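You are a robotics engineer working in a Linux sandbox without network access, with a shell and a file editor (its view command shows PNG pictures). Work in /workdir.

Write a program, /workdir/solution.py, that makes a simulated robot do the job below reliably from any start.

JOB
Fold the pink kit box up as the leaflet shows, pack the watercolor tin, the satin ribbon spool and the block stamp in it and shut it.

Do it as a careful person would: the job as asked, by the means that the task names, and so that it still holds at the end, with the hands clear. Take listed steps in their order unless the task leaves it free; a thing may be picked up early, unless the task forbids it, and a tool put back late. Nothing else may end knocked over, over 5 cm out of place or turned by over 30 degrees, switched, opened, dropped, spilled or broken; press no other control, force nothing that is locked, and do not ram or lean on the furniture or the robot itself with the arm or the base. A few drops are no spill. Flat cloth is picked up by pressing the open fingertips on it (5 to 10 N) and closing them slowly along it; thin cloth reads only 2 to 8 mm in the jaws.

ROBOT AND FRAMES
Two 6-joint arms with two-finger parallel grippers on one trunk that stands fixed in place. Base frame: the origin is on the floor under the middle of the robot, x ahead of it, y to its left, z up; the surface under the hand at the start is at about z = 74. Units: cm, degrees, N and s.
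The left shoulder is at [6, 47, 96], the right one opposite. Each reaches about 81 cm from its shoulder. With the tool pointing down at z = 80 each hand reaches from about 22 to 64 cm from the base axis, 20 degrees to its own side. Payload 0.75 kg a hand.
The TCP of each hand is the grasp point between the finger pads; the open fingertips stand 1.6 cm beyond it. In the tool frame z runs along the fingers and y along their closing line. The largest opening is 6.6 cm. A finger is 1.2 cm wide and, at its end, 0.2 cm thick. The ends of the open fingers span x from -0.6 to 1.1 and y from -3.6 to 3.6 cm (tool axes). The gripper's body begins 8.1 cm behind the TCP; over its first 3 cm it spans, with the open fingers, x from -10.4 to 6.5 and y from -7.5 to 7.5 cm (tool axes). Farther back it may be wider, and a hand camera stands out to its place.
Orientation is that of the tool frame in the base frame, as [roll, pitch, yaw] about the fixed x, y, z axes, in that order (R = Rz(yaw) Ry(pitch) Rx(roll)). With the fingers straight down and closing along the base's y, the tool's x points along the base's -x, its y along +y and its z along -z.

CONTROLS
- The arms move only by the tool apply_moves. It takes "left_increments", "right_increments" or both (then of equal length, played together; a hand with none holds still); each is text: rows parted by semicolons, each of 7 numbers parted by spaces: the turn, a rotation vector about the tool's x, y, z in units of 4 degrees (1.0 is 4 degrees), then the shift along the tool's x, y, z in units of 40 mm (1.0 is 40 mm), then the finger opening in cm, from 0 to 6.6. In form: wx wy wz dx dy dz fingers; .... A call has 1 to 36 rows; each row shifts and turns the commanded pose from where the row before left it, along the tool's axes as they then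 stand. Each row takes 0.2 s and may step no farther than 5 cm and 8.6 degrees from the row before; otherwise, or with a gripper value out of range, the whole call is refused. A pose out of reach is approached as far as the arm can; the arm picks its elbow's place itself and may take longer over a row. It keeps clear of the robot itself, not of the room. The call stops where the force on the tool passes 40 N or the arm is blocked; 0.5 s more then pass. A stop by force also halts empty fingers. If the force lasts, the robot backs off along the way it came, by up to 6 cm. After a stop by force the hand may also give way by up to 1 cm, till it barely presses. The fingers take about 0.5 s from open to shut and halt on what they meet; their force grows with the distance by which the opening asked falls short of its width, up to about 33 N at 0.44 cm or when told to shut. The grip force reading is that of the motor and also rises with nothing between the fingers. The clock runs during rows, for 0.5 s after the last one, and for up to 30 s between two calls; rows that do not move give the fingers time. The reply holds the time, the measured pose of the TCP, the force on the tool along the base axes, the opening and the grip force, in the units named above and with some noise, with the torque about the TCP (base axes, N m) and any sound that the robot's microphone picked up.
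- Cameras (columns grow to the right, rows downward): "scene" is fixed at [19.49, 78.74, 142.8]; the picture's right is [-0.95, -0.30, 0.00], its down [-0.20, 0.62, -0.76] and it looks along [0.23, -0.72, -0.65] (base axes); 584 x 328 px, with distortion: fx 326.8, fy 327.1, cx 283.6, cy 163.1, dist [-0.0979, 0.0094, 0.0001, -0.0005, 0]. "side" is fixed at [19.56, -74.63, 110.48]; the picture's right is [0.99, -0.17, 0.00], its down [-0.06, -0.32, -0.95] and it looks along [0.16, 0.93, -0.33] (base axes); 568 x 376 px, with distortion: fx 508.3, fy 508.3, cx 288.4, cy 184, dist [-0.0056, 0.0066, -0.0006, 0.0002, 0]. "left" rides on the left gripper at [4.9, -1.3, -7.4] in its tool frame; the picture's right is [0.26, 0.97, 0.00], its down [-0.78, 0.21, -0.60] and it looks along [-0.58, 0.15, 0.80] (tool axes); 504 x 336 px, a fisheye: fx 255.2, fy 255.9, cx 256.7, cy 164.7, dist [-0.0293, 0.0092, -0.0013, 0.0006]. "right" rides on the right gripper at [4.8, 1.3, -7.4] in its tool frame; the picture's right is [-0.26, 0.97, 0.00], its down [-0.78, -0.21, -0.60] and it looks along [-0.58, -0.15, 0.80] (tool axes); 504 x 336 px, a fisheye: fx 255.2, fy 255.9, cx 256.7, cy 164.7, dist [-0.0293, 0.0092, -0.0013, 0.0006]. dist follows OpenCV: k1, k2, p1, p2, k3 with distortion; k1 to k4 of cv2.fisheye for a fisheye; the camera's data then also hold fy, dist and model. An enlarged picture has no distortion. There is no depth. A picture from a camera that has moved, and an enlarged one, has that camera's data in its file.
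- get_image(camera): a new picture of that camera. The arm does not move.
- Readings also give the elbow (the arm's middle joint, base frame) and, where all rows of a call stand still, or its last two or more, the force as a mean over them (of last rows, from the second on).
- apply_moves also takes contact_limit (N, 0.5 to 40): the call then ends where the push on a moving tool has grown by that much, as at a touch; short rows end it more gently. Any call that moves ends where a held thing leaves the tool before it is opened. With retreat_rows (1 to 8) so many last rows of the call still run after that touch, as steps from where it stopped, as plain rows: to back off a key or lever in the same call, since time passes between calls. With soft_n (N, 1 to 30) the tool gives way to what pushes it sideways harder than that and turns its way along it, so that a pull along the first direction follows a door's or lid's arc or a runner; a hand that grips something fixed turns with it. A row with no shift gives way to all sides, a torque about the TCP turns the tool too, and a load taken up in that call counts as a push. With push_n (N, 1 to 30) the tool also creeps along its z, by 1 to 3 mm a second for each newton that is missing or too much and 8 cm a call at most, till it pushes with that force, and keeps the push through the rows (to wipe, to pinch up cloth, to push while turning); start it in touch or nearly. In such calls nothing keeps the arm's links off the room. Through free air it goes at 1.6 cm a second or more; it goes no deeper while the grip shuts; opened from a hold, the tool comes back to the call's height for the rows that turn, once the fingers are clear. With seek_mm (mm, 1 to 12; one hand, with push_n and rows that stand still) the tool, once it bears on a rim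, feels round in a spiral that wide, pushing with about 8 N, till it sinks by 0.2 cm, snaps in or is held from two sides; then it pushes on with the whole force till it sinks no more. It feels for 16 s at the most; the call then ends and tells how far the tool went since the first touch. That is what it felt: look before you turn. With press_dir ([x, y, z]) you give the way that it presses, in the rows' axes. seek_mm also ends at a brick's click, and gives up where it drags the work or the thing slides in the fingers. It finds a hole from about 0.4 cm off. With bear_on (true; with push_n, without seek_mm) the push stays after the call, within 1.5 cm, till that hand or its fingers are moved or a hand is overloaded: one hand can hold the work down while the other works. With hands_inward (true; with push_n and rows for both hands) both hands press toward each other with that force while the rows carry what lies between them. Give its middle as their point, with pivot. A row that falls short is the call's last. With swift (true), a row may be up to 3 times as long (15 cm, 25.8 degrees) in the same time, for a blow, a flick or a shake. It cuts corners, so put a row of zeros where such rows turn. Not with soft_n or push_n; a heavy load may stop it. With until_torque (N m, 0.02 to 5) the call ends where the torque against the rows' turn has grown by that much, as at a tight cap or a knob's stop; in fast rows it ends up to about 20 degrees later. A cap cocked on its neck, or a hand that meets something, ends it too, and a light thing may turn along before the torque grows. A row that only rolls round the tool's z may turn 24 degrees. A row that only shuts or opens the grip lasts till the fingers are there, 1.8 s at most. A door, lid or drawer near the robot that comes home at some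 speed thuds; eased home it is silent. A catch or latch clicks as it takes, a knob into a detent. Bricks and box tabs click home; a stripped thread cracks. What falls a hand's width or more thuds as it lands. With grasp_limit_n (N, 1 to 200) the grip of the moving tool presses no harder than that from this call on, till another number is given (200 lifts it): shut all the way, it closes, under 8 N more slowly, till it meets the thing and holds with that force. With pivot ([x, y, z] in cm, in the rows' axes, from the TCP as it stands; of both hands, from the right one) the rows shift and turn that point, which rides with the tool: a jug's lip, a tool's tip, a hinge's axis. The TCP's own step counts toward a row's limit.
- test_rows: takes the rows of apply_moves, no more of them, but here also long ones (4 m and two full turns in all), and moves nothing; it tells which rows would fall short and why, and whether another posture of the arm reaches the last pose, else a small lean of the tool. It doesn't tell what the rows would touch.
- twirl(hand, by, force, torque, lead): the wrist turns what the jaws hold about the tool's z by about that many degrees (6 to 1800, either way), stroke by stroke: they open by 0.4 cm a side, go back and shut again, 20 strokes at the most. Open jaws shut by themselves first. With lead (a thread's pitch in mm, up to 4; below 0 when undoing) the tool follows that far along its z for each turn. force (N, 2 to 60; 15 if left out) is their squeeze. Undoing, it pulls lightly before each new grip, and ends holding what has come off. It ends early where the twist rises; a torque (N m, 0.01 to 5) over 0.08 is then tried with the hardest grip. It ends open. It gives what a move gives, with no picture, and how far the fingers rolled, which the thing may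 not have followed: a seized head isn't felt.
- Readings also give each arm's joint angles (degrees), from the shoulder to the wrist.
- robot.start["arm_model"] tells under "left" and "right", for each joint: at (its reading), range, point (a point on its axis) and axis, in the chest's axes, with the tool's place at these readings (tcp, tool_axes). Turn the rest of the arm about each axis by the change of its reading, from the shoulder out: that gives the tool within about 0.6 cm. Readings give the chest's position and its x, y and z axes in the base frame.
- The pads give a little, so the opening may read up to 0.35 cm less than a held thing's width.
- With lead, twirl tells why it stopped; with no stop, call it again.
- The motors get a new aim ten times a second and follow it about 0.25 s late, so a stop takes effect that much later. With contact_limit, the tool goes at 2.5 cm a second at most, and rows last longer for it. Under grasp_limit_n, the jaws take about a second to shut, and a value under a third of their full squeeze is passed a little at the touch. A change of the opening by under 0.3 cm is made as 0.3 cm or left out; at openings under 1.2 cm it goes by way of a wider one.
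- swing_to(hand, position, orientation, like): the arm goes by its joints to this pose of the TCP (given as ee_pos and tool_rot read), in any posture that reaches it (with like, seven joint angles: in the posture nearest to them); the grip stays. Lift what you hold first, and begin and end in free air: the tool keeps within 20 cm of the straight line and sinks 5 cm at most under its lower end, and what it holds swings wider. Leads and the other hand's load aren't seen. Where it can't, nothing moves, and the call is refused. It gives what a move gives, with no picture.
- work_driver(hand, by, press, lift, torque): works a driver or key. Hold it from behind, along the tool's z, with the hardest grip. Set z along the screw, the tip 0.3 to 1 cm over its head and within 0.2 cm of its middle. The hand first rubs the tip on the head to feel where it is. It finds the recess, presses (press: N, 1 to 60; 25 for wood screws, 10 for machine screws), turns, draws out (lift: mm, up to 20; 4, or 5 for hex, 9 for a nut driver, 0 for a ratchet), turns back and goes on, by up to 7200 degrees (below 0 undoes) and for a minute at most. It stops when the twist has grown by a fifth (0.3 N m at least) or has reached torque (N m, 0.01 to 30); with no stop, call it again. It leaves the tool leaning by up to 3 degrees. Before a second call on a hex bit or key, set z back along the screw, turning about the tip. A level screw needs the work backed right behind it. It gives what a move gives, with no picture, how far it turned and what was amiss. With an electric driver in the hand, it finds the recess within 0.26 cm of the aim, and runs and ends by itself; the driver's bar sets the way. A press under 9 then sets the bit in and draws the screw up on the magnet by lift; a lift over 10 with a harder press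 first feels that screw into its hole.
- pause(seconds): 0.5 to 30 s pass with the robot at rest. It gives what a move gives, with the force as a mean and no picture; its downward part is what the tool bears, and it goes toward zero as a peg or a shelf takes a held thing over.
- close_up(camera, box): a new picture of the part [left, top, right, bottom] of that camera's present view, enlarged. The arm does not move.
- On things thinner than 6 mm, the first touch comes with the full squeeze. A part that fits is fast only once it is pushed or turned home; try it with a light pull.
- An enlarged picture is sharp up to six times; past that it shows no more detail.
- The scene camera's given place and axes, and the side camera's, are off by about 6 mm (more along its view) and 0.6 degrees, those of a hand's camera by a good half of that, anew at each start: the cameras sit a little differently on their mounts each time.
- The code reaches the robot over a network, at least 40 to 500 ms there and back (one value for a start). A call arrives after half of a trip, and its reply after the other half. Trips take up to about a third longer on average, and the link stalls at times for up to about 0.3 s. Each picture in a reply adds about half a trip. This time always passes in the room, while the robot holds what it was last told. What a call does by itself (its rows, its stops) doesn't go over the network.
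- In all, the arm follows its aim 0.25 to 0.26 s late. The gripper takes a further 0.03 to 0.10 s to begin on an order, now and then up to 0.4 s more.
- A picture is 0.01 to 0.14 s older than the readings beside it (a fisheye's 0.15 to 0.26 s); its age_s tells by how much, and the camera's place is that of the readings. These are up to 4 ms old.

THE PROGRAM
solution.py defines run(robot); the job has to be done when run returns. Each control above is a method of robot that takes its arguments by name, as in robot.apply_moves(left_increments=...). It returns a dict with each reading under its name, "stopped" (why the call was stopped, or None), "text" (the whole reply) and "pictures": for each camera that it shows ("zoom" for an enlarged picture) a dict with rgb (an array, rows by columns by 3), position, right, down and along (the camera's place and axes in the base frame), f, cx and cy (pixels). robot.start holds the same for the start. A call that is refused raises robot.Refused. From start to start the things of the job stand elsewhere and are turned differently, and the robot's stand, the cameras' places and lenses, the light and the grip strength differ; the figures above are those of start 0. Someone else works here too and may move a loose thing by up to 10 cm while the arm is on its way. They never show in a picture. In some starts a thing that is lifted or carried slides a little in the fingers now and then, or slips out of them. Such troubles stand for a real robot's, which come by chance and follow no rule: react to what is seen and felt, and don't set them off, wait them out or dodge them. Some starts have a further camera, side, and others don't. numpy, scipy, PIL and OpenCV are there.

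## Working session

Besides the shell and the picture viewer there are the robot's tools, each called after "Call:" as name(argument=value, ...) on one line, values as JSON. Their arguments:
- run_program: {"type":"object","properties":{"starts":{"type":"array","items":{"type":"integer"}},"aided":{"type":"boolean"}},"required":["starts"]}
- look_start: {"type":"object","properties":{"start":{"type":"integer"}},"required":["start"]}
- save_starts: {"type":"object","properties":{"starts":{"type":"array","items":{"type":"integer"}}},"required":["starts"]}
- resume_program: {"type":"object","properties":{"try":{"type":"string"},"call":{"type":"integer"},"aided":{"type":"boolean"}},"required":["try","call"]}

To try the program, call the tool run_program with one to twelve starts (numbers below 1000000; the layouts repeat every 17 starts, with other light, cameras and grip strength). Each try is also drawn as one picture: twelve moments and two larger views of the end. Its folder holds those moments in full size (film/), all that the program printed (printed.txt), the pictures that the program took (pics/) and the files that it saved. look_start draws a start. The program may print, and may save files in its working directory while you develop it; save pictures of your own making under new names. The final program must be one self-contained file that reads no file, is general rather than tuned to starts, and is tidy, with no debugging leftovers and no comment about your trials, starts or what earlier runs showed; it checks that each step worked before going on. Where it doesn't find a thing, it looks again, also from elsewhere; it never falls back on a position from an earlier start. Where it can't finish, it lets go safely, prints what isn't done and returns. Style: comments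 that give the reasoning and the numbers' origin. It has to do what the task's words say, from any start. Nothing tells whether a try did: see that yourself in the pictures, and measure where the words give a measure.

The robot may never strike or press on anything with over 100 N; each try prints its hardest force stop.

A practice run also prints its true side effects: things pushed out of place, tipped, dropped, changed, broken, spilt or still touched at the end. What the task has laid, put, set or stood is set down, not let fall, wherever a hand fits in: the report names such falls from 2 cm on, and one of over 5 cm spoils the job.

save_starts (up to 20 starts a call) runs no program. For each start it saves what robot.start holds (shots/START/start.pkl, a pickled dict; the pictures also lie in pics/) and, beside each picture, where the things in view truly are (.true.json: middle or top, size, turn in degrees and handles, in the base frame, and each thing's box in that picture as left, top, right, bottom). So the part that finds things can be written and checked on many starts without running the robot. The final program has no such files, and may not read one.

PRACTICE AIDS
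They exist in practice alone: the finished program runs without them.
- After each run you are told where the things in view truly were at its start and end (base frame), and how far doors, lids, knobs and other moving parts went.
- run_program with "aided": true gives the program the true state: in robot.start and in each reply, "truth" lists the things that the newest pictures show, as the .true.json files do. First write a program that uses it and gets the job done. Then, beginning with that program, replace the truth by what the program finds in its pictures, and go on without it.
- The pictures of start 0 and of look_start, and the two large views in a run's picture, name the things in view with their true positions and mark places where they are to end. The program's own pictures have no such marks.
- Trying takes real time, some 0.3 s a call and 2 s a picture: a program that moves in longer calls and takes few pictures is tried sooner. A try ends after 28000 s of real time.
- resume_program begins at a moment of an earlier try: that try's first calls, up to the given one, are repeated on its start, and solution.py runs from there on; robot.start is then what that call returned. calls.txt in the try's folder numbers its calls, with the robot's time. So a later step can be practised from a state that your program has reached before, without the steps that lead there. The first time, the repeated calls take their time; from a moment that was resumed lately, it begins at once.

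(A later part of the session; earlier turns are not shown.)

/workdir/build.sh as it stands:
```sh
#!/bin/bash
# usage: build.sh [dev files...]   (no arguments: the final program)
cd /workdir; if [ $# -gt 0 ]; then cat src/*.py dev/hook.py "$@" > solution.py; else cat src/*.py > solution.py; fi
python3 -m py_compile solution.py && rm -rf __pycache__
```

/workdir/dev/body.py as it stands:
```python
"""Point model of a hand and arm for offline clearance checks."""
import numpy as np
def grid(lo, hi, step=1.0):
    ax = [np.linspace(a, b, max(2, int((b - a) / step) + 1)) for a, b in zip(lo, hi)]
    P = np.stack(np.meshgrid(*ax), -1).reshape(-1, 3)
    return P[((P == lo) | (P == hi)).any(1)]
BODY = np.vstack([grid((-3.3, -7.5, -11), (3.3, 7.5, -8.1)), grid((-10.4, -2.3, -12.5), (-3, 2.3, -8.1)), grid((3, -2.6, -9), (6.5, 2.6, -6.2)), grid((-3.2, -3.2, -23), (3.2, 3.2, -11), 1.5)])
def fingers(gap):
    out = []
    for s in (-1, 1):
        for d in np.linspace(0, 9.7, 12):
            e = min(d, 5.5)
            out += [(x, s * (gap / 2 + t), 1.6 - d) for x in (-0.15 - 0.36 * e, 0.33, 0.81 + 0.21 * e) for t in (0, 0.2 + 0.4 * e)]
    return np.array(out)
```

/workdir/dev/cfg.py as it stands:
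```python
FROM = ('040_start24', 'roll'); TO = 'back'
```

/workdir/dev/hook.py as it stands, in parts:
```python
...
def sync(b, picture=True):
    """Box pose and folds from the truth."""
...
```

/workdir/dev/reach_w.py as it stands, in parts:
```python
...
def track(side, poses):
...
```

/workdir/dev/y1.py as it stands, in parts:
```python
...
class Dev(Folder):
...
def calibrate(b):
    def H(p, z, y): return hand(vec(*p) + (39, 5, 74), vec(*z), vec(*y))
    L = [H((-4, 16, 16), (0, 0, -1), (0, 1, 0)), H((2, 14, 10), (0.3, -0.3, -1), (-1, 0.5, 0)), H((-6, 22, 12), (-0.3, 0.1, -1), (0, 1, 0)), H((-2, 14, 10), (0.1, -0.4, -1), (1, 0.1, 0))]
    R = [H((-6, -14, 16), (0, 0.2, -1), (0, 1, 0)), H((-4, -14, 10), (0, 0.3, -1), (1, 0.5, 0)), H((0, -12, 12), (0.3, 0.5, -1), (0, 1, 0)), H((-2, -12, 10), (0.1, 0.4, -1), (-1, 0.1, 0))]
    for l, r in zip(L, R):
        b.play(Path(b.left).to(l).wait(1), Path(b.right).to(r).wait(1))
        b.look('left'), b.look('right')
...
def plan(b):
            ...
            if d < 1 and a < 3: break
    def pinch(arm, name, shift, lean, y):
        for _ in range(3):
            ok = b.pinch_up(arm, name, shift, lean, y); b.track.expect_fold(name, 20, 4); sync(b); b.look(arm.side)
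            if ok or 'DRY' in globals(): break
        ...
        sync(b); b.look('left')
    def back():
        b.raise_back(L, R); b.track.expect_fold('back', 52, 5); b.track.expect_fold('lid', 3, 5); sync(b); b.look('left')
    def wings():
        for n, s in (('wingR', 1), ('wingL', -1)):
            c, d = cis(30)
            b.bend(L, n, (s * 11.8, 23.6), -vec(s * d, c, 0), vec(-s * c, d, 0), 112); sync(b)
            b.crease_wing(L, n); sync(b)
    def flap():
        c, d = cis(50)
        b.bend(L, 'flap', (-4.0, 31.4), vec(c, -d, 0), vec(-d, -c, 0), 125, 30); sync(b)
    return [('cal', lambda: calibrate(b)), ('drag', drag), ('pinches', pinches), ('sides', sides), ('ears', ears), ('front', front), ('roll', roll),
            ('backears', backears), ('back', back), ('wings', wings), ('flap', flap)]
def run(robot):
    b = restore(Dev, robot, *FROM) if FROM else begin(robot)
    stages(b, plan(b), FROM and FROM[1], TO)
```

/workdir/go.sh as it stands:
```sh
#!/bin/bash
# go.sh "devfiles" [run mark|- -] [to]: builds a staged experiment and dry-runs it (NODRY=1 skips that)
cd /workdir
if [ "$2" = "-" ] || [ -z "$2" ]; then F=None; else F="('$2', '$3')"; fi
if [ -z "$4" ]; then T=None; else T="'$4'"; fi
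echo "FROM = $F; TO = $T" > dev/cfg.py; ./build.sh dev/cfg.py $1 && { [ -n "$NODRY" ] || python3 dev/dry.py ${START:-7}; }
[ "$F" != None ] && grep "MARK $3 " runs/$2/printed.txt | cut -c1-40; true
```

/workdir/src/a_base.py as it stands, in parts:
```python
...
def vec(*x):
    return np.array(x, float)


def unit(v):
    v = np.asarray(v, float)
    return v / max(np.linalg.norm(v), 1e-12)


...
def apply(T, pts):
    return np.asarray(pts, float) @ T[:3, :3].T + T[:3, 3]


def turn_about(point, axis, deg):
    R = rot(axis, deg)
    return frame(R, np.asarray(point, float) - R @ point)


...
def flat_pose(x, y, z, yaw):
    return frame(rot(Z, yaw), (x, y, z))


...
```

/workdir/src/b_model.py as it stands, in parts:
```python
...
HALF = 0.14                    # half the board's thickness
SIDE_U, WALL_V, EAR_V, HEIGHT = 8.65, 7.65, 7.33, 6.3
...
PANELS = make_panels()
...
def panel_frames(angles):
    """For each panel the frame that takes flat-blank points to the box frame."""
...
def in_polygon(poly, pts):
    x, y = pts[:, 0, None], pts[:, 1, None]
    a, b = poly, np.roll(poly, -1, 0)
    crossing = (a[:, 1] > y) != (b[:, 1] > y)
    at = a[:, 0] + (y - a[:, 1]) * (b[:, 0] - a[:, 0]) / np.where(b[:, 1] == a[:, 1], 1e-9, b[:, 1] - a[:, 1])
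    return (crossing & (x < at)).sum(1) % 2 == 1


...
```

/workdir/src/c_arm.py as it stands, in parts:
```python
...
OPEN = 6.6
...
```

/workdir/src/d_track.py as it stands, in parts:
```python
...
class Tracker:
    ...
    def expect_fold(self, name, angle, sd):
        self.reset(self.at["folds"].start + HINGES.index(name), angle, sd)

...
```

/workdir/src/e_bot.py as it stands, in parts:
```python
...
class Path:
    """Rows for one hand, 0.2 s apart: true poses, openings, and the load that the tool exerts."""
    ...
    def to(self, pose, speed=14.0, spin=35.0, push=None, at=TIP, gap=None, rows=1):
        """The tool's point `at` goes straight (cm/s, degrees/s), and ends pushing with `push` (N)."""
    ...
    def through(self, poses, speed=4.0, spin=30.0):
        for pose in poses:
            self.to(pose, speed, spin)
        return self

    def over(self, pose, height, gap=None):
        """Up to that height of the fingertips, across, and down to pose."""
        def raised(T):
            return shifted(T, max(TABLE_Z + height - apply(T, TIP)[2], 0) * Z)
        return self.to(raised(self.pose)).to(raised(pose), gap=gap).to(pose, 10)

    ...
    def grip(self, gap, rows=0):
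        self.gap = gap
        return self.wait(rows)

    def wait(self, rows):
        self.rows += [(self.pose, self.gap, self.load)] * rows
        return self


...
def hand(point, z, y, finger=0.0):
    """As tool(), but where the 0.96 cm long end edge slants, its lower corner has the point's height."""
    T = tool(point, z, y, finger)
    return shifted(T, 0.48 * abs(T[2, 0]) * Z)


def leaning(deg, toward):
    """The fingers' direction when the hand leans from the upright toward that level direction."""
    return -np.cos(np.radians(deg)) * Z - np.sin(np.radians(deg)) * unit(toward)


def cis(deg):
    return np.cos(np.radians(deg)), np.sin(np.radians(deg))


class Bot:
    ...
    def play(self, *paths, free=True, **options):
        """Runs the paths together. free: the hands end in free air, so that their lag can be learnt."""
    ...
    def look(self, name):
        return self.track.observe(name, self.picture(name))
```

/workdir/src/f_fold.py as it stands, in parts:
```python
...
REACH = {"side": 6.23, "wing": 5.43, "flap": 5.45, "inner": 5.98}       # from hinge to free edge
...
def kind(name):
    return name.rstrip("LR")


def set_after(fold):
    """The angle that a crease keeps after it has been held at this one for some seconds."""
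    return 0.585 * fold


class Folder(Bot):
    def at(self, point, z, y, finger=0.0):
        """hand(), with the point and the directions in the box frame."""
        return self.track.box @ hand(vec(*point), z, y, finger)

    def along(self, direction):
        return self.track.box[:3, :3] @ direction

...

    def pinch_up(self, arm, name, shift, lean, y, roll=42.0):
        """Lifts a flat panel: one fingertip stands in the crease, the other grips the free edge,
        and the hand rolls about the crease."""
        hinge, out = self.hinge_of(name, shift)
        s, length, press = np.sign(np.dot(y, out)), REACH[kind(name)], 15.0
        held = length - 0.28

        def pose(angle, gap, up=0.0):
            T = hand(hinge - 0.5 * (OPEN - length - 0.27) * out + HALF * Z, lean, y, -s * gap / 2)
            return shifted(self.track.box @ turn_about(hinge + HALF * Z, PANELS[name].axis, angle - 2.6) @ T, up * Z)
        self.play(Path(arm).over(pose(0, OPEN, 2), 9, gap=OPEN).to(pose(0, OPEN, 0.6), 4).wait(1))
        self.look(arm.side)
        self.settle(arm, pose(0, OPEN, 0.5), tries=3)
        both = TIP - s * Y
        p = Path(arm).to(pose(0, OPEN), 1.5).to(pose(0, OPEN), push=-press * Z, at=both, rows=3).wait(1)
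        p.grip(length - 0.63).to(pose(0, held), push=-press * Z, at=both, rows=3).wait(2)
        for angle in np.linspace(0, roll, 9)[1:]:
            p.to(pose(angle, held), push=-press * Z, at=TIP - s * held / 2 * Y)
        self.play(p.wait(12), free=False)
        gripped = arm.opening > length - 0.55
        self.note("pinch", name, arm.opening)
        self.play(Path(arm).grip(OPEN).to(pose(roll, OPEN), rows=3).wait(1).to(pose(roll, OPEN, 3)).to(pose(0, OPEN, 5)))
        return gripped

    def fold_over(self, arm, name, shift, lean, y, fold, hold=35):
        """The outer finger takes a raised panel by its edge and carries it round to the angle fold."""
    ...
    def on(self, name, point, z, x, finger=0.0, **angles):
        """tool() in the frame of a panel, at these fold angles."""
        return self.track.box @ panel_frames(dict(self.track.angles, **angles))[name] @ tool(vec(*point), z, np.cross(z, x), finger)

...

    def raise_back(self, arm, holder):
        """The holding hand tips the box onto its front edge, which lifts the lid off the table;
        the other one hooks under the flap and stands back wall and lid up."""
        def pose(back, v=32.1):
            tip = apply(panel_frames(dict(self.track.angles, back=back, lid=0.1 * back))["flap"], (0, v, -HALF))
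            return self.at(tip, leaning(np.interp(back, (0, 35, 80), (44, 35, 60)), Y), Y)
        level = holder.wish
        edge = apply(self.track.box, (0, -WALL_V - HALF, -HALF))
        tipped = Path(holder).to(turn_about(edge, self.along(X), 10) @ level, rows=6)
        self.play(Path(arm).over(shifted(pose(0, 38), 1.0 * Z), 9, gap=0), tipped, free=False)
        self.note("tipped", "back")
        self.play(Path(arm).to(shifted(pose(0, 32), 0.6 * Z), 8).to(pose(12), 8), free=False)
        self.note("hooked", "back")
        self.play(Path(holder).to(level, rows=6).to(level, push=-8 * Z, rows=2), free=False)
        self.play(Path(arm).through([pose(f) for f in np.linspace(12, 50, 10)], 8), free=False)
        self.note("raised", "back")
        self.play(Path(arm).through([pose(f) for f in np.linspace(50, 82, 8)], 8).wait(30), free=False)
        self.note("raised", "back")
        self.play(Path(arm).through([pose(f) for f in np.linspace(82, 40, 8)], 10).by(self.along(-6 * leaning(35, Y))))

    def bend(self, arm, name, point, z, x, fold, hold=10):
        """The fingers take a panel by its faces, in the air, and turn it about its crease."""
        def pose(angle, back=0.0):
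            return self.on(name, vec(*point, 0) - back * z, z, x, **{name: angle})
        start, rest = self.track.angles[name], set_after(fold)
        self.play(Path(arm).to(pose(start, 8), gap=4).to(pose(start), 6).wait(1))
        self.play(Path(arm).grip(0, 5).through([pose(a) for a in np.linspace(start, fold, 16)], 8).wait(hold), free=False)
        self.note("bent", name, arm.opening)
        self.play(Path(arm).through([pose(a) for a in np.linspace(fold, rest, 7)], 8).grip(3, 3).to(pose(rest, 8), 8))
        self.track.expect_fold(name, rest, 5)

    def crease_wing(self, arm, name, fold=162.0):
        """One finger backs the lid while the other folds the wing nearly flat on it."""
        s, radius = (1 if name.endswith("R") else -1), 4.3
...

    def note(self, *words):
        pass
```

Call:
resume_program(try="040_start24", call=115, aided=true)

```text
start 24: the program ran to its end; ended at 373 s after 34 calls; force stops 0; side effects: kit box front is still touched; kit box inner is still touched; picture: runs/043_start24/film.png
truly, at the start (base frame, cm): pink kit box middle [41.5, 5.9, 74.1], turned 18.0 degrees; watercolor tin middle [62.1, -23.8, 74.8], turned 171.0 degrees; pink kit box inside top [41.4, 6.0, 74.3], turned 18.0 degrees; satin ribbon spool middle [41.2, -23.2, 74.8], turned 92.0 degrees; block stamp middle [38.3, -32.3, 74.8], turned -90.0 degrees; pink kit box left side middle [30.2, 2.2, 74.1], turned to -0.0 degrees (shut 90.0, open 0.0); pink kit box left front ear middle [33.4, -7.6, 74.1], turned to -0.0 degrees (shut 90.0, open 0.0); pink kit box front wall middle [44.8, -4.4, 74.1], turned to -0.0 degrees (shut 90.0, open 0.0); pink kit box left back ear middle [27.1, 12.0, 74.1], turned to 0.0 degrees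 (shut 90.0, open 0.0); pink kit box wall top middle [45.9, -7.8, 74.1], turned to -0.0 degrees (shut 90.0, open 0.0); pink kit box back wall middle [38.1, 16.2, 74.1], turned to -0.0 degrees (shut 90.0, open 0.0); pink kit box inner wall middle [47.0, -11.0, 74.1], turned to -0.0 degrees (shut 90.0, open 0.0); pink kit box right side middle [52.7, 9.5, 74.1], turned to -0.0 degrees (shut 90.0, open 0.0); pink kit box right front ear middle [55.9, -0.3, 74.1], turned to -0.0 degrees (shut 90.0, open 0.0); pink kit box right back ear middle [49.5, 19.3, 74.1], turned to 0.0 degrees (shut 90.0, open 0.0); pink kit box left lid wing middle [24.8, 23.0, 74.1], turned to 0.0 degrees (shut 90.0, open 0.0)
truly, at the end (base frame, cm): pink kit box middle [41.0, 4.5, 74.1], turned 0.0 degrees; watercolor tin middle [62.1, -23.8, 74.8], turned 171.0 degrees; pink kit box inside top [41.0, 4.7, 74.3], turned 0.0 degrees; satin ribbon spool middle [41.2, -23.2, 74.8], turned 92.0 degrees; block stamp middle [38.3, -32.3, 74.8], turned -90.0 degrees; pink kit box inner wall middle [41.0, -2.5, 77.4], turned to 98.3 degrees (shut 90.0, open 0.0); pink kit box front wall middle [41.0, -3.1, 77.3], turned to 89.7 degrees (shut 90.0, open 0.0); pink kit box wall top middle [41.0, -2.8, 80.5], turned to 82.1 degrees (shut 90.0, open 0.0); pink kit box left front ear middle [35.4, -2.8, 77.3], turned to 89.6 degrees (shut 90.0, open 0.0); pink kit box lid flap middle [41.0, 32.0, 86.4], turned to 1.4 degrees (shut 90.0, open 0.0); pink kit box right side middle [49.7, 4.6, 77.3], turned to 90.2 degrees (shut 90.0, open 0.0); pink kit box left side middle [32.4, 4.5, 77.3], turned to 90.4 degrees (shut 90.0, open 0.0); pink kit box right back ear middle [46.7, 12.0, 77.3], turned to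 87.0 degrees (shut 90.0, open 0.0); pink kit box left back ear middle [35.3, 12.0, 77.3], turned to 87.9 degrees (shut 90.0, open 0.0); pink kit box back wall middle [41.0, 14.9, 75.8], turned to 32.0 degrees (shut 90.0, open 0.0); pink kit box lid middle [41.0, 23.7, 81.2], turned to -0.4 degrees (shut 90.0, open 0.0)
truly, parts that move: pink kit box left side turns from 90 (shut) to 0 (open) degrees: -0 at the start, -0 to 90.4 on the way, 90.4 at the end; pink kit box left front ear turns from 90 (shut) to 0 (open) degrees: -0 at the start, -0 to 89.6 on the way, 89.6 at the end; pink kit box front wall turns from 90 (shut) to 0 (open) degrees: -0 at the start, -0 to 90.3 on the way, 89.7 at the end; pink kit box left back ear turns from 90 (shut) to 0 (open) degrees: 0 at the start, -41.4 to 152 on the way, 87.9 at the end; pink kit box wall top turns from 90 (shut) to 0 (open) degrees: -0 at the start, -0 to 82.1 on the way, 82.1 at the end; pink kit box back wall turns from 90 (shut) to 0 (open) degrees: -0 at the start, -1.9 to 79 on the way, 32 at the end; pink kit box inner wall turns from 90 (shut) to 0 (open) degrees: -0 at the start, -0 to 98.4 on the way, 98.3 at the end; pink kit box right side turns from 90 (shut) to 0 (open) degrees: -0 at the start, -0 to 90.2 on the way, 90.2 at the end
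   ear backearR 2.13 box [40.8, 4.6, 74.2] 1.0 tilt 0 sideL=90.0 frontearL=89.6 backearL=-41.4? sideR=90.2 frontearR=89.6 backearR=151.0 front=90.0 rim=82.0 inner=98.3
   ear backearL 2.22 box [40.9, 4.6, 74.2] 1.0 tilt 0 sideL=90.4 frontearL=89.6 backearL=152.0 sideR=90.2 frontearR=89.6 backearR=87.0 front=90.0 rim=82.1 inner=98.3
MARK backears call 136 t=340.9 box [40.9, 4.6, 74.2] 1.0 tilt 0 sideL=90.4 frontearL=89.6? backearL=87.9 sideR=90.2 frontearR=89.6? backearR=87.0 front=90.0 rim=82.1 inner=98.3
   tipped back box [41.0, 4.6, 75.5] 0.0 tilt 9 sideL=90.4 frontearL=89.6? backearL=87.9 sideR=90.2 frontearR=89.6? backearR=87.0 front=89.7 rim=82.1 inner=98.3 back=-1.9
   hooked back box [41.1, 4.5, 75.5] 0.0 tilt 9 sideL=90.4 frontearL=89.6? backearL=87.9 sideR=90.2 frontearR=89.6? backearR=87.0 front=89.7 rim=82.1 inner=98.3 back=-1.9? lid=2.4
   raised back box [41.0, 4.6, 74.3] 0.0 tilt 1 sideL=90.4 frontearL=89.6? backearL=87.9 sideR=90.2 frontearR=89.6? backearR=87.0 front=90.3 rim=82.1 inner=98.3 back=-1.9? lid=14.1 flap=3.8
   raised back box [41.0, 4.5, 74.2] 0.0 tilt 1 sideL=90.4 frontearL=89.6? backearL=87.9? sideR=90.2 frontearR=89.6? backearR=89.0 front=90.0 rim=82.1 inner=98.3 back=79.0 lid=9.9 flap=3.2
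MARK back call 149 t=372.0 box [41.0, 4.5, 74.1] 0.0 tilt 0 sideL=90.4 frontearL=89.6 backearL=87.9 sideR=90.2 frontearR=89.6? backearR=87.0 front=89.7 rim=82.1 inner=98.3 back=32.0 flap=1.4
```

```bash
cd /workdir
cat > dev/reach_w2.py <<'E'
import sys; sys.path.insert(0,'/workdir/dev'); from reach_w import *
for back in (30,40):
  for x,y,yaw in ((41,5,0),(41,5,10),(41,5,20),(39,5,0),(39,0,0),(41,0,10),(39,0,10)):
    B=flat_pose(x,y,74.14,yaw); out=[]
    for n,s in (('wingR',1),('wingL',-1)):
      for sg in (1,-1):
        c,d=cis(30); z=-vec(s*d,c,0); xx=sg*vec(-s*c,d,0)
        out.append(track('left',[on(B,n,vec(s*11.8,23.6,0)-5*z,z,xx,back=back)]+[on(B,n,(s*11.8,23.6,0),z,xx,back=back,**{n:a}) for a in np.linspace(0,112,8)])[0])
      for sg in (1,-1):
        z,xx=-unit(vec(s,1,0)),sg*unit(vec(s,-1,0))
        out.append(track('left',[on(B,'lid',(s*u,23.6,h),z,xx,back=back) for u,h in ((12.5,2),(8,2),(4.5,1))])[0])
    c,d=cis(30); z=vec(c,-d,0)
    for sg in (1,-1):
        out.append(track('left',[on(B,'flap',vec(-4,31.4,0)-5*z,z,sg*vec(d,c,0),back=back)]+[on(B,'flap',(-4,31.4,0),z,sg*vec(d,c,0),back=back,flap=a) for a in np.linspace(0,105,8)])[0])
    out.append(track('right',[B@hand(vec(0,-7.3,h),-Z,Y) for h in (8,3)])[0])
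    print(back,x,y,yaw,np.round(out))
E
python3 dev/reach_w2.py
```

```text
30 41 5 0 [-1. -1. -1. -1. -1.  7. -1. -1. -1. -1. 13.]
30 41 5 10 [17. 19.  8.  6. -1. -1. 13. 15.  3. -1. 11.]
30 41 5 20 [18. 18. 21. 20.  8. -1. 21. 22. 16. -1.  7.]
30 39 5 0 [ 4.  6. -1. -1. -1.  3. -1. -1. -1. -1. 17.]
30 39 0 0 [ 3.  5. -1. -1. -1.  6. -1. -1.  6. -1. 25.]
30 41 0 10 [17. 18.  6.  4. -1. -1. 23. 24. 12. -1. 20.]
30 39 0 10 [21. 21. 11.  9. -1. -1. 23. 24. 12. -1. 23.]
40 41 5 0 [-1. -1. -1. -1. -1.  7. -1. -1.  6. -1. 13.]
40 41 5 10 [22.  8. -1.  8.  7. -1. 19. 20.  9. -1. 11.]
40 41 5 20 [29. 13.  7. 23. 17. -1. 26. 27. 21. -1.  7.]
40 39 5 0 [ 9.  3. -1. -1. -1.  5. -1. -1.  3. -1. 17.]
40 39 0 0 [ 6. -1. -1. -1. -1. -1. -1. 12. 11. -1. 25.]
40 41 0 10 [21.  5. -1.  5. 16. -1. 29. 30. 19. -1. 20.]
40 39 0 10 [25.  7. -1. 11. 15. -1. 28. 29. 18. -1. 23.]
```

```bash
cd /workdir && cat > dev/reach_w2.py <<'E'
import sys; sys.path.insert(0,'/workdir/dev'); from reach_w import *
np.set_printoptions(linewidth=200)
back=33
for x,y,yaw in ((41,3,0),(41,3,15),(41,-2,10),(41,3,-15),(43,3,15)):
    B=flat_pose(x,y,74.14,yaw)
    n,s='wingL',-1
    for dl in (0,20,45):
      for sg in (1,-1):
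        c,d=cis(dl); z=-vec(s*d,c,0); xx=sg*vec(-s*c,d,0)
        m,Q=track('left',[on(B,n,vec(s*11.8,23.6,0)-5*z,z,xx,back=back)]+[on(B,n,(s*11.8,23.6,0),z,xx,back=back,**{n:a}) for a in np.linspace(0,105,8)])
        if m>0: print(x,y,yaw,dl,sg,round(m),np.round(Q[0]),np.round(Q[1]),np.round(Q[-1]))
E
python3 dev/reach_w2.py
```

```text
41 3 0 0 -1 33 [  2.  10. 145.  76.  60. -61.] [ 12.  17. 144.  89.  55. -67.] [ 13.  15. 135.  83.  55.  50.]
41 3 0 20 -1 15 [  8.   3. 163. 113.  53. -88.] [ 20.  14. 158. 130.  54. -95.] [ 21.  10. 127.  54.  48.  84.]
41 3 0 45 1 4 [  61.   21.  174. -161.   81.   71.] [  53.   25.  165. -167.   77.   68.] [ 33.  14. 111.  19.  59. -58.]
41 3 15 0 -1 13 [ 22.  -1. 165. 116.  48. -73.] [ 34.  12. 159. 134.  50. -82.] [ 28.   7. 151. 119.  44.  38.]
41 3 15 45 1 20 [104.  17. 158. -99.  67.  60.] [  90.   24.  154. -114.   67.   63.] [ 41.   8. 120.  21.  50. -38.]
41 -2 10 0 -1 22 [ 27.   4. 156. 114.  47. -68.] [ 36.  14. 151. 128.  47. -76.] [ 32.  12. 142. 113.  43.  44.]
41 -2 10 45 1 23 [  95.   18.  155. -112.   65.   58.] [  84.   24.  150. -124.   64.   60.] [ 44.  15. 110.  20.  53. -39.]
41 3 -15 0 -1 43 [ -1.  23. 120.  57.  73. -53.] [  5.  26. 122.  64.  67. -56.] [  9.  27. 113.  63.  69.  58.]
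41 3 -15 20 -1 38 [ -4.  14. 140.  79.  61. -73.] [  5.  21. 139.  90.  57. -78.] [ 16.  22. 108.  43.  64.  79.]
41 3 -15 45 -1 11 [   2.   16.  162.  126.   66. -113.] [  13.   23.  155.  138.   66. -113.] [ 27.  22.  98.  16.  68. 105.]
43 3 15 0 -1 17 [ 19.   1. 161. 112.  49. -70.] [ 30.  13. 156. 129.  49. -79.] [ 26.   9. 148. 114.  44.  41.]
43 3 15 45 1 19 [  98.   17.  159. -106.   66.   61.] [  84.   24.  154. -120.   66.   63.] [ 39.  11. 116.  21.  51. -40.]
```

```bash
cd /workdir && cat > dev/reach_w2.py <<'E'
import sys; sys.path.insert(0,'/workdir/dev'); from reach_w import *
from body import *
from scipy.spatial import cKDTree
np.set_printoptions(linewidth=200)
SHEET={}
for n, p in PANELS.items():
    lo, hi = p.outline.min(0), p.outline.max(0)
    P = np.stack(np.meshgrid(*[np.linspace(a + .01, b - .01, int((b - a) / 0.4) + 2) for a, b in zip(lo, hi)]), -1).reshape(-1, 2)
    P = P[in_polygon(p.outline, P)]; SHEET[n] = np.c_[P, 0 * P[:, 0]]
def clear(T,**a):
    fr=panel_frames(dict(A0,**a)); pts=np.vstack([apply(fr[k],SHEET[k]) for k in ('lid','flap','wingL','wingR','back')])
    return cKDTree(pts).query(apply(T,BODY))[0].min()
if __name__=='__main__':
  back=33; I=np.eye(4)
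  boxes=[flat_pose(x,y,74.14,yaw) for x,y,yaw in ((41,3,0),(41,3,7),(41,3,14),(41,0,7))]
  for n,s in (('wingR',1),('wingL',-1)):
    for dl in (0,10,20):
      for sg in (1,-1):
        c,d=cis(dl); z=-vec(s*d,c,0); xx=sg*vec(-s*c,d,0); A=np.linspace(0,105,8)
        P=[on(I,n,vec(s*11.8,24.2,0)-5*z,z,xx,back=back)]+[on(I,n,(s*11.8,24.2,0),z,xx,back=back,**{n:a}) for a in A]
        print('bend',n,dl,sg,'clear %.1f'%min(clear(T,back=back,**{n:a}) for T,a in zip(P[1:],A)),[round(track('left',[B@T for T in P])[0]) for B in boxes])
    for dl in (15,25,35):
      for sg in (1,-1):
        c,d=cis(dl); z=-vec(s*d,c,0); xx=sg*vec(-s*c,d,0)
        P=[on(I,'lid',(s*u,24.0,h),z,xx,back=back) for u,h in ((12.5,2),(8,2),(4.5,.7))]
        print('nut',n,dl,sg,'clear %.1f'%min(clear(T,back=back,**{n:a}) for T,a in zip(P,(55,95,162))),[round(track('left',[B@T for T in P])[0]) for B in boxes])
  for gm in (0,20,40):
    for sg in (1,-1):
        c,d=cis(gm); z=vec(c,-d,0); A=np.linspace(0,100,8)
        P=[on(I,'flap',vec(-5,31.8,0)-5*z,z,sg*vec(d,c,0),back=back)]+[on(I,'flap',(-5,31.8,0),z,sg*vec(d,c,0),back=back,flap=a) for a in A]
        print('flap',gm,sg,'clear %.1f'%min(clear(T,back=back,flap=a,wingL=93,wingR=93) for T,a in zip(P[1:],A)),[round(track('left',[B@T for T in P])[0]) for B in boxes])
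E
python3 dev/reach_w2.py
```

```text
bend wingR 0 1 clear 0.1 [28, 30, 25, 32]
bend wingR 0 -1 clear 0.2 [29, 34, 40, 33]
bend wingR 10 1 clear 0.2 [22, 30, 36, 29]
bend wingR 10 -1 clear 0.7 [21, 26, 31, 25]
bend wingR 20 1 clear 0.1 [14, 23, 31, 23]
bend wingR 20 -1 clear 1.7 [13, 20, 25, 18]
nut wingR 15 1 clear 0.2 [18, 27, 34, 27]
nut wingR 15 -1 clear 0.2 [16, 21, 26, 19]
nut wingR 25 1 clear 0.2 [9, 20, 28, 19]
nut wingR 25 -1 clear 0.3 [9, 15, 20, 13]
nut wingR 35 1 clear 0.2 [-1, 11, 21, 10]
nut wingR 35 -1 clear 0.7 [-1, 10, 15, 7]
bend wingL 0 1 clear 0.1 [-1, -1, -1, -1]
bend wingL 0 -1 clear 0.2 [33, 22, 14, 23]
bend wingL 10 1 clear 0.2 [-1, -1, -1, -1]
bend wingL 10 -1 clear 0.7 [23, 14, 7, 15]
bend wingL 20 1 clear 0.1 [-1, -1, -1, -1]
bend wingL 20 -1 clear 1.7 [14, 6, -1, 9]
nut wingL 15 1 clear 0.2 [21, 15, -1, 19]
nut wingL 15 -1 clear 0.2 [22, 16, 1, 20]
nut wingL 25 1 clear 0.2 [16, -1, -1, -1]
nut wingL 25 -1 clear 0.3 [16, 3, -1, -1]
nut wingL 35 1 clear 0.2 [3, -1, 14, -1]
nut wingL 35 -1 clear 0.7 [6, -1, 12, -1]
flap 0 1 clear 4.9 [23, 30, 34, 35]
flap 0 -1 clear 4.6 [-1, -1, -1, -1]
flap 20 1 clear 4.4 [7, 12, 21, 18]
flap 20 -1 clear 5.2 [-1, -1, -1, -1]
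flap 40 1 clear 4.8 [-1, 0, 5, 5]
flap 40 -1 clear 4.8 [-1, -1, -1, -1]
```

```bash
cd /workdir && cat > dev/reach_w3.py <<'E'
import sys; sys.path.insert(0,'/workdir/dev'); from reach_w2 import *
from multiprocessing import Pool
I=np.eye(4); back=36
def box(x,y,yaw,tilt): return flat_pose(x,y,74.14,yaw)@turn_about(vec(0,-7.8,-0.14),X,tilt)
def room(T):
    b=apply(T,BODY); return min(np.hypot(np.maximum(b[:,0]-17,0),np.maximum(b[:,2]-83,0)).min()-3, b[:,2].min()-74, (58+0.35*(b[:,2]-74)-b[:,0]).min())
ops={}
for n,s in (('wingR',1),('wingL',-1)):
    for dl in (20,30,45,60,90):
      for sg in (1,-1):
        c,d=cis(dl); z=-vec(s*d,c,0); xx=sg*vec(-s*c,d,0); A=np.linspace(0,105,5); v=24.2-dl/45
        P=[on(I,n,vec(s*11.8,v,0)-4*z,z,xx,back=back)]+[on(I,n,(s*11.8,v,0),z,xx,back=back,**{n:a}) for a in A]
        if min(clear(T,back=back,**{n:a}) for T,a in zip(P[1:],A))>1.2: ops['bend',n,dl,sg]=P
        P=[on(I,'lid',vec(s*u,v,h)-k*z,z,xx,back=back) for u,h,k in ((11.5,2,4),(11.5,2,0),(8,2,0),(4.5,.7,0))]
        if min(clear(T,back=back,**{n:a}) for T,a in zip(P[1:],(55,95,162)))>1.2: ops['nut',n,dl,sg]=P
for gm in (0,20):
    c,d=cis(gm); z=vec(c,-d,0); A=np.linspace(0,100,5)
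    ops['flap','flap',gm,1]=[on(I,'flap',vec(-5,31.8,0)-4*z,z,vec(d,c,0),back=back)]+[on(I,'flap',(-5,31.8,0),z,vec(d,c,0),back=back,flap=a) for a in A]
def one(a):
    B=box(*a); best={}
    for k,P in ops.items():
        r=min(room(B@T) for T in P)
        if r<2: continue
        m=track('left',[B@T for T in P])[0]
        if m>best.get(k[:2],(5,))[0]: best[k[:2]]=(round(m),k[2],k[3],round(r))
    return a,best
if __name__=='__main__':
    print(list(ops))
    L=[(x,y,yaw,t) for t in (0,20) for x,y in ((41,4),(39,-3),(44,-2)) for yaw in (-30,-15,0,15,30)]
    for a,b in Pool(4).map(one,L): print(a,' | '.join('%s'%(b.get(k,'-'),) for k in (('bend','wingR'),('nut','wingR'),('bend','wingL'),('nut','wingL'),('flap','flap'))))
E
nproc; time OMP_NUM_THREADS=1 python3 dev/reach_w3.py
```

```text
2
[('bend', 'wingR', 20, -1), ('bend', 'wingR', 30, 1), ('bend', 'wingR', 30, -1), ('bend', 'wingR', 45, 1), ('bend', 'wingR', 45, -1), ('bend', 'wingR', 60, 1), ('nut', 'wingR', 60, 1), ('bend', 'wingR', 60, -1), ('nut', 'wingR', 60, -1), ('bend', 'wingR', 90, 1), ('nut', 'wingR', 90, 1), ('bend', 'wingR', 90, -1), ('nut', 'wingR', 90, -1), ('bend', 'wingL', 20, -1), ('bend', 'wingL', 30, 1), ('bend', 'wingL', 30, -1), ('bend', 'wingL', 45, 1), ('bend', 'wingL', 45, -1), ('bend', 'wingL', 60, 1), ('nut', 'wingL', 60, 1), ('bend', 'wingL', 60, -1), ('nut', 'wingL', 60, -1), ('bend', 'wingL', 90, 1), ('nut', 'wingL', 90, 1), ('bend', 'wingL', 90, -1), ('nut', 'wingL', 90, -1), ('flap', 'flap', 0, 1), ('flap', 'flap', 20, 1)]
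(41, 4, -30, 0) - | - | (38, 30, -1, 7) | (27, 60, -1, 5) | -
(41, 4, -15, 0) - | - | (37, 20, -1, 8) | - | -
(41, 4, 0, 0) - | - | - | - | -
(41, 4, 15, 0) (21, 20, -1, 8) | - | - | - | -
(41, 4, 30, 0) (31, 45, 1, 6) | (12, 60, -1, 5) | - | - | -
(39, -3, -30, 0) - | - | (36, 30, -1, 7) | (24, 60, -1, 5) | -
(39, -3, -15, 0) - | - | (35, 20, -1, 6) | - | -
(39, -3, 0, 0) - | - | - | - | -
(39, -3, 15, 0) (28, 30, 1, 2) | - | - | - | -
(39, -3, 30, 0) (32, 45, 1, 6) | (23, 60, 1, 4) | - | - | -
(44, -2, -30, 0) - | - | (28, 30, -1, 7) | (33, 60, -1, 5) | -
(44, -2, -15, 0) - | - | (40, 20, -1, 8) | - | -
(44, -2, 0, 0) - | - | (22, 20, -1, 4) | - | -
(44, -2, 15, 0) (14, 20, -1, 5) | - | - | - | -
(44, -2, 30, 0) (27, 30, 1, 7) | - | - | - | -
(41, 4, -30, 20) - | - | (43, 20, -1, 17) | (25, 60, -1, 11) | -
(41, 4, -15, 20) - | - | (37, 20, -1, 13) | (15, 60, 1, 3) | (24, 0, 1, 6)
(41, 4, 0, 20) - | - | (28, 45, 1, 4) | (33, 60, 1, 2) | (33, 0, 1, 3)
(41, 4, 15, 20) (29, 30, 1, 3) | - | (35, 30, 1, 8) | (47, 60, 1, 2) | (27, 0, 1, 3)
(41, 4, 30, 20) (46, 30, 1, 10) | (7, 60, -1, 4) | (53, 30, 1, 8) | - | (13, 0, 1, 3)
(39, -3, -30, 20) - | - | (42, 20, -1, 16) | - | (12, 0, 1, 9)
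(39, -3, -15, 20) - | - | (28, 20, -1, 12) | (32, 60, 1, 2) | (35, 0, 1, 4)
(39, -3, 0, 20) - | - | (27, 45, 1, 4) | (47, 60, 1, 2) | (39, 0, 1, 3)
(39, -3, 15, 20) (28, 30, 1, 5) | - | (40, 30, 1, 8) | (7, 60, -1, 4) | (24, 0, 1, 3)
(39, -3, 30, 20) (43, 30, 1, 12) | (21, 60, 1, 4) | (48, 30, 1, 8) | (10, 60, -1, 4) | (8, 0, 1, 3)
(44, -2, -30, 20) - | - | (35, 20, -1, 14) | (16, 60, -1, 13) | -
(44, -2, -15, 20) - | - | (33, 20, -1, 15) | (25, 60, 1, 4) | (37, 0, 1, 8)
(44, -2, 0, 20) - | - | (23, 45, 1, 4) | (43, 60, 1, 2) | (44, 0, 1, 4)
(44, -2, 15, 20) - | - | (34, 30, 1, 8) | (50, 60, 1, 2) | (29, 0, 1, 3)
(44, -2, 30, 20) (35, 30, 1, 7) | - | (45, 30, 1, 8) | (36, 60, 1, 2) | (13, 0, 1, 3)
real	0m6.886s
user	0m12.538s
sys	0m0.071s
```

```bash
cd /workdir
python3 - <<'E'
s=open('src/f_fold.py').read()
old=s[s.index("    def raise_back"):s.index("    def note")]
new='''    def raise_back(self, arm, holder):
        """The holding hand tips the box onto its front edge, which lifts the lid off the table;
        the lower finger of the other one goes under the flap and stands back wall and lid up."""
        def pose(back, v=31.8):
            tip = apply(panel_frames(dict(self.track.angles, back=back, lid=0.1 * back))["flap"], (0, v, -HALF))
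            return self.at(tip, leaning(np.interp(back, (35, 80), (46, 60)), Y), Y, OPEN / 2)
        level = holder.wish
        edge = apply(self.track.box, (0, -WALL_V - HALF, -HALF))
        tipped = Path(holder).to(turn_about(edge, self.along(X), 10) @ level, rows=6)
        self.play(Path(arm).over(pose(6, 39), 9, gap=OPEN), tipped, free=False)
        self.play(Path(arm).to(pose(6), 8).to(pose(12), 8), free=False)
        self.note("hooked", "back")
        self.play(Path(holder).to(level, rows=6).to(level, push=-8 * Z, rows=2), free=False)
        self.play(Path(arm).through([pose(f) for f in np.linspace(12, 84, 16)], 10).wait(5), free=False)
        self.note("raised", "back")
        self.play(Path(arm).through([pose(f) for f in np.linspace(84, 42, 9)], 10), free=False)
        self.track.expect_fold("back", 43, 5)

    def bend_flap(self, arm, fold=100.0):
        """The fingers shut on the flap, which rests on the lower one, and turn it about its crease
        while the lid goes down onto the table."""
        def pose(back, angle, gap=0.0, out=0.0):
            return self.on("flap", (0, 31.6 + out, -HALF), -Y, -X, max(gap, 2 * HALF) / 2, back=back, lid=0, flap=angle)
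        p = Path(arm).to(pose(43, 0, OPEN), 4).to(pose(43, 0), gap=0, rows=8).wait(2)
        self.play(p.through([pose(max(43 - 0.55 * a, 0.3), a) for a in np.linspace(0, fold, 16)], 8).wait(30), free=False)
        self.note("bent", "flap", arm.opening)
        rest = set_after(fold)
        p = Path(arm).through([pose(0.3, a) for a in np.linspace(fold, rest, 6)], 8)
        self.play(p.grip(3, 3).to(pose(0.3, rest, out=7), 8))
        for name, angle in (("back", 2), ("lid", 0), ("flap", rest)):
            self.track.expect_fold(name, angle, 5)

'''
s=s.replace(old,new)
s=s.replace("def pinch_up(self, arm, name, shift, lean, y, roll=42.0):","def pinch_up(self, arm, name, shift, lean, y, press=15.0, roll=42.0):").replace("s, length, press = np.sign(np.dot(y, out)), REACH[kind(name)], 15.0","s, length = np.sign(np.dot(y, out)), REACH[kind(name)]")
open('src/f_fold.py','w').write(s)
s=open('dev/y1.py').read()
old=s[s.index("    def back():"):s.index("def run(robot)")]
new='''    def back():
        b.raise_back(L, R); b.bend_flap(L); sync(b); b.look('left')
    def wings():
        for n in ('wingR', 'wingL'): pinch(L, n, 2.1, leaning(8, Y), X, 10)
    def wings2():
        for n in ('wingR', 'wingL'): sync(b); b.fold_over(L, n, 2.1, leaning(8, Y), X, 163)
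        sync(b)
    return [('cal', lambda: calibrate(b)), ('drag', drag), ('pinches', pinches), ('sides', sides), ('ears', ears), ('front', front), ('roll', roll),
            ('backears', backears), ('back', back), ('wings', wings), ('wings2', wings2)]
'''
s=s.replace(old,new)
s=s.replace("def pinch(arm, name, shift, lean, y):","def pinch(arm, name, shift, lean, y, press=15):").replace("b.pinch_up(arm, name, shift, lean, y);","b.pinch_up(arm, name, shift, lean, y, press);")
open('dev/y1.py','w').write(s)
E
./go.sh dev/y1.py 043_start24 backears wings2
```

```text
  !! back:1199/bend_flap:1038 box 0.1 lid left row 27/61 q [ 22.  24. 112.   0.  46.  24.]
  !! back:1199/bend_flap:1042 box 0.1 flap left row 5/19 q [ 15.  23. 116.  16.  42.   4.]
  !! pinch:1172/pinch_up:873 box 0.5 flap left row 18/31 q [  28.   32.  119. -131.   16.   65.]
  !! pinch:1172/pinch_up:873 step -61.4 left row 17/31 q [ 27.  31. 116. -97.  10.  31.]
  !! pinch:1172/pinch_up:876 box 0.6 flap left row 0/12 q [  28.   32.  119. -131.   16.   65.]
  !! pinch:1172/pinch_up:876 step -66.9 left row 6/12 q [ 26.  26. 114. -43.  12. -24.]
  !! pinch:1172/pinch_up:873 box 0.5 flap left row 18/31 q [ 23.  39. 102.  23.  77. -76.]
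  !! pinch:1172/pinch_up:876 box 0.6 flap left row 0/12 q [ 23.  38. 102.  23.  77. -76.]
dry ok: 21 moves, 108 s
MARK backears call 136 t=340.9 box [40.9
```

```bash
cd /workdir && sed -i "s/pinch(L, n, 2.1, leaning(8, Y), X, 10)/pinch(L, n, 2.1, leaning(10, -Y), X, 10)/; s/b.fold_over(L, n, 2.1, leaning(8, Y), X, 163)/b.fold_over(L, n, 2.1, leaning(0, Y), X, 163)/" dev/y1.py && ./go.sh dev/y1.py 043_start24 backears wings2
```

```text
  !! back:1199/bend_flap:1038 box 0.1 lid left row 27/61 q [ 22.  24. 112.   0.  46.  24.]
  !! back:1199/bend_flap:1042 box 0.1 flap left row 5/19 q [ 15.  23. 116.  16.  42.   4.]
dry ok: 21 moves, 108 s
MARK backears call 136 t=340.9 box [40.9
```

Call:
resume_program(try="043_start24", call=136, aided=true)

```text
start 24: the program ran to its end; ended at 438 s after 44 calls; force stops 1, the hardest at 46 N; side effects: kit box front is still touched; kit box inner is still touched; kit box left dust is still touched; picture: runs/044_start24/film.png
truly, at the start (base frame, cm): pink kit box middle [41.5, 5.9, 74.1], turned 18.0 degrees; watercolor tin middle [62.1, -23.8, 74.8], turned 171.0 degrees; pink kit box inside top [41.4, 6.0, 74.3], turned 18.0 degrees; satin ribbon spool middle [41.2, -23.2, 74.8], turned 92.0 degrees; block stamp middle [38.3, -32.3, 74.8], turned -90.0 degrees; pink kit box left side middle [30.2, 2.2, 74.1], turned to -0.0 degrees (shut 90.0, open 0.0); pink kit box left front ear middle [33.4, -7.6, 74.1], turned to -0.0 degrees (shut 90.0, open 0.0); pink kit box front wall middle [44.8, -4.4, 74.1], turned to -0.0 degrees (shut 90.0, open 0.0); pink kit box left back ear middle [27.1, 12.0, 74.1], turned to 0.0 degrees (shut 90.0, open 0.0); pink kit box wall top middle [45.9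, -7.8, 74.1], turned to -0.0 degrees (shut 90.0, open 0.0); pink kit box back wall middle [38.1, 16.2, 74.1], turned to -0.0 degrees (shut 90.0, open 0.0); pink kit box inner wall middle [47.0, -11.0, 74.1], turned to -0.0 degrees (shut 90.0, open 0.0); pink kit box right side middle [52.7, 9.5, 74.1], turned to -0.0 degrees (shut 90.0, open 0.0); pink kit box right front ear middle [55.9, -0.3, 74.1], turned to -0.0 degrees (shut 90.0, open 0.0); pink kit box right back ear middle [49.5, 19.3, 74.1], turned to 0.0 degrees (shut 90.0, open 0.0); pink kit box left lid wing middle [24.8, 23.0, 74.1], turned to 0.0 degrees (shut 90.0, open 0.0)
truly, at the end (base frame, cm): pink kit box middle [40.6, 4.5, 74.2], turned 2.0 degrees; watercolor tin middle [62.1, -23.8, 74.8], turned 171.0 degrees; pink kit box inside top [40.6, 4.7, 74.3], turned 2.0 degrees; satin ribbon spool middle [41.2, -23.2, 74.8], turned 92.0 degrees; block stamp middle [38.3, -32.3, 74.8], turned -90.0 degrees; pink kit box inner wall middle [40.9, -2.5, 77.4], turned to 98.1 degrees (shut 90.0, open 0.0); pink kit box front wall middle [41.0, -3.2, 77.3], turned to 90.1 degrees (shut 90.0, open 0.0); pink kit box wall top middle [40.9, -2.8, 80.5], turned to 82.3 degrees (shut 90.0, open 0.0); pink kit box left lid wing middle [29.3, 25.5, 74.9], turned to 19.0 degrees (shut 90.0, open 0.0); pink kit box left front ear middle [35.3, -3.1, 77.3], turned to 89.7 degrees (shut 90.0, open 0.0); pink kit box lid middle [39.7, 25.6, 74.2], turned to -0.2 degrees (shut 90.0, open 0.0); pink kit box right side middle [49.3, 4.8, 77.3], turned to 90.2 degrees (shut 90.0, open 0.0); pink kit box left side middle [32.0, 4.1, 77.3], turned to 90.4 degrees (shut 90.0, open 0.0); pink kit box lid flap middle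 [39.4, 34.2, 76.4], turned to 57.5 degrees (shut 90.0, open 0.0); pink kit box back wall middle [40.2, 15.3, 74.2], turned to 0.2 degrees (shut 90.0, open 0.0); pink kit box left back ear middle [34.7, 11.7, 77.3], turned to 87.8 degrees (shut 90.0, open 0.0)
truly, parts that move: pink kit box left side turns from 90 (shut) to 0 (open) degrees: -0 at the start, -0 to 90.4 on the way, 90.4 at the end; pink kit box left front ear turns from 90 (shut) to 0 (open) degrees: -0 at the start, -0 to 89.7 on the way, 89.7 at the end; pink kit box front wall turns from 90 (shut) to 0 (open) degrees: -0 at the start, -0 to 90.3 on the way, 90.1 at the end; pink kit box left back ear turns from 90 (shut) to 0 (open) degrees: 0 at the start, -41.4 to 152 on the way, 87.8 at the end; pink kit box wall top turns from 90 (shut) to 0 (open) degrees: -0 at the start, -0 to 82.3 on the way, 82.3 at the end; pink kit box back wall turns from 90 (shut) to 0 (open) degrees: -0 at the start, -1.9 to 80.4 on the way, 0.2 at the end; pink kit box inner wall turns from 90 (shut) to 0 (open) degrees: -0 at the start, -0 to 98.4 on the way, 98.1 at the end; pink kit box right side turns from 90 (shut) to 0 (open) degrees: -0 at the start, -0 to 90.2 on the way, 90.2 at the end
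   hooked back box [41.0, 4.5, 75.4] 0.0 tilt 9 sideL=90.4 frontearL=89.6? backearL=87.9 sideR=90.2 frontearR=89.6? backearR=87.0 front=89.7 rim=82.1 inner=98.3 back=-1.9?
   raised back box [41.0, 4.6, 74.2] 0.0 tilt 1 sideL=90.4 frontearL=89.6? backearL=89.1 sideR=90.2 frontearR=89.6? backearR=89.1 front=90.0 rim=82.1 inner=98.3 back=80.4 lid=10.8 flap=2.9
   bent flap 0.18 box [41.0, 4.6, 74.1] 0.0 tilt 0 sideL=90.4 frontearL=89.6? backearL=87.9 sideR=90.2 frontearR=89.6? backearR=87.0 front=89.7 rim=82.1 inner=98.3 back=80.4? flap=100.4
MARK back call 149 t=382.2 box [41.0, 4.6, 74.1] 0.0 tilt 0 sideL=90.4 frontearL=89.6 backearL=87.9 sideR=90.2 frontearR=89.6 backearR=87.0 front=89.8 rim=82.1 inner=98.3 lid=-0.9 flap=57.8
   pinch wingR 4.65 box [40.8, 4.6, 74.2] 1.0 tilt 0 sideL=90.4 frontearL=89.6? backearL=87.8 sideR=90.2 frontearR=89.6? backearR=86.9 front=90.0 rim=82.2 inner=98.2 wingR=1.8 flap=57.6
   pinch wingR 4.98 box [40.6, 4.5, 74.2] 2.0 tilt 0 sideL=90.4 frontearL=89.6? backearL=87.8 sideR=90.2 frontearR=89.6? backearR=86.9 front=90.1 rim=82.2 inner=98.2 wingR=46.9 flap=57.6
   pinch wingL 5.1 box [40.6, 4.5, 74.2] 3.0 tilt 0 sideL=90.4 frontearL=89.6? backearL=87.8 sideR=90.2 frontearR=89.6 backearR=86.9? front=90.0 rim=82.2 inner=98.1 wingL=42.0 wingR=21.9? flap=57.5
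   [176] stops so far: 1, the hardest at 46 N
   [176] STOP stopped in row 1 (left hand): the force on the tool passed its limit at 46 N (the readings [0.5, -0.5, 6.5] [-2.6, -5.2, 1.7]
TROUBLE wings a move was stopped: stopped in row 1 (left hand): the force on the tool passed its limit at 46 N (th box [40.6, 4.5, 74.2] 2.0 tilt 0 sideL=90.4 frontearL=89.6? backearL=87.8 sideR=90.2 frontearR=89.7 backearR=86.9? front=90.1 rim=82.3 inner=98.1 wingL=19.0 wingR=21.9? flap=57.5
   left tip [-10.77  22.89   2.33] gap 6.45 F [ 0.5 -0.5  6.5] q [ 32.  41.  96.  13.  85. -64.]
   right tip [-0.01 -7.13  2.83] gap 0.87 F [-2.6 -5.2  1.7] q [52. 55. 53. -1. 70. 53.]
```

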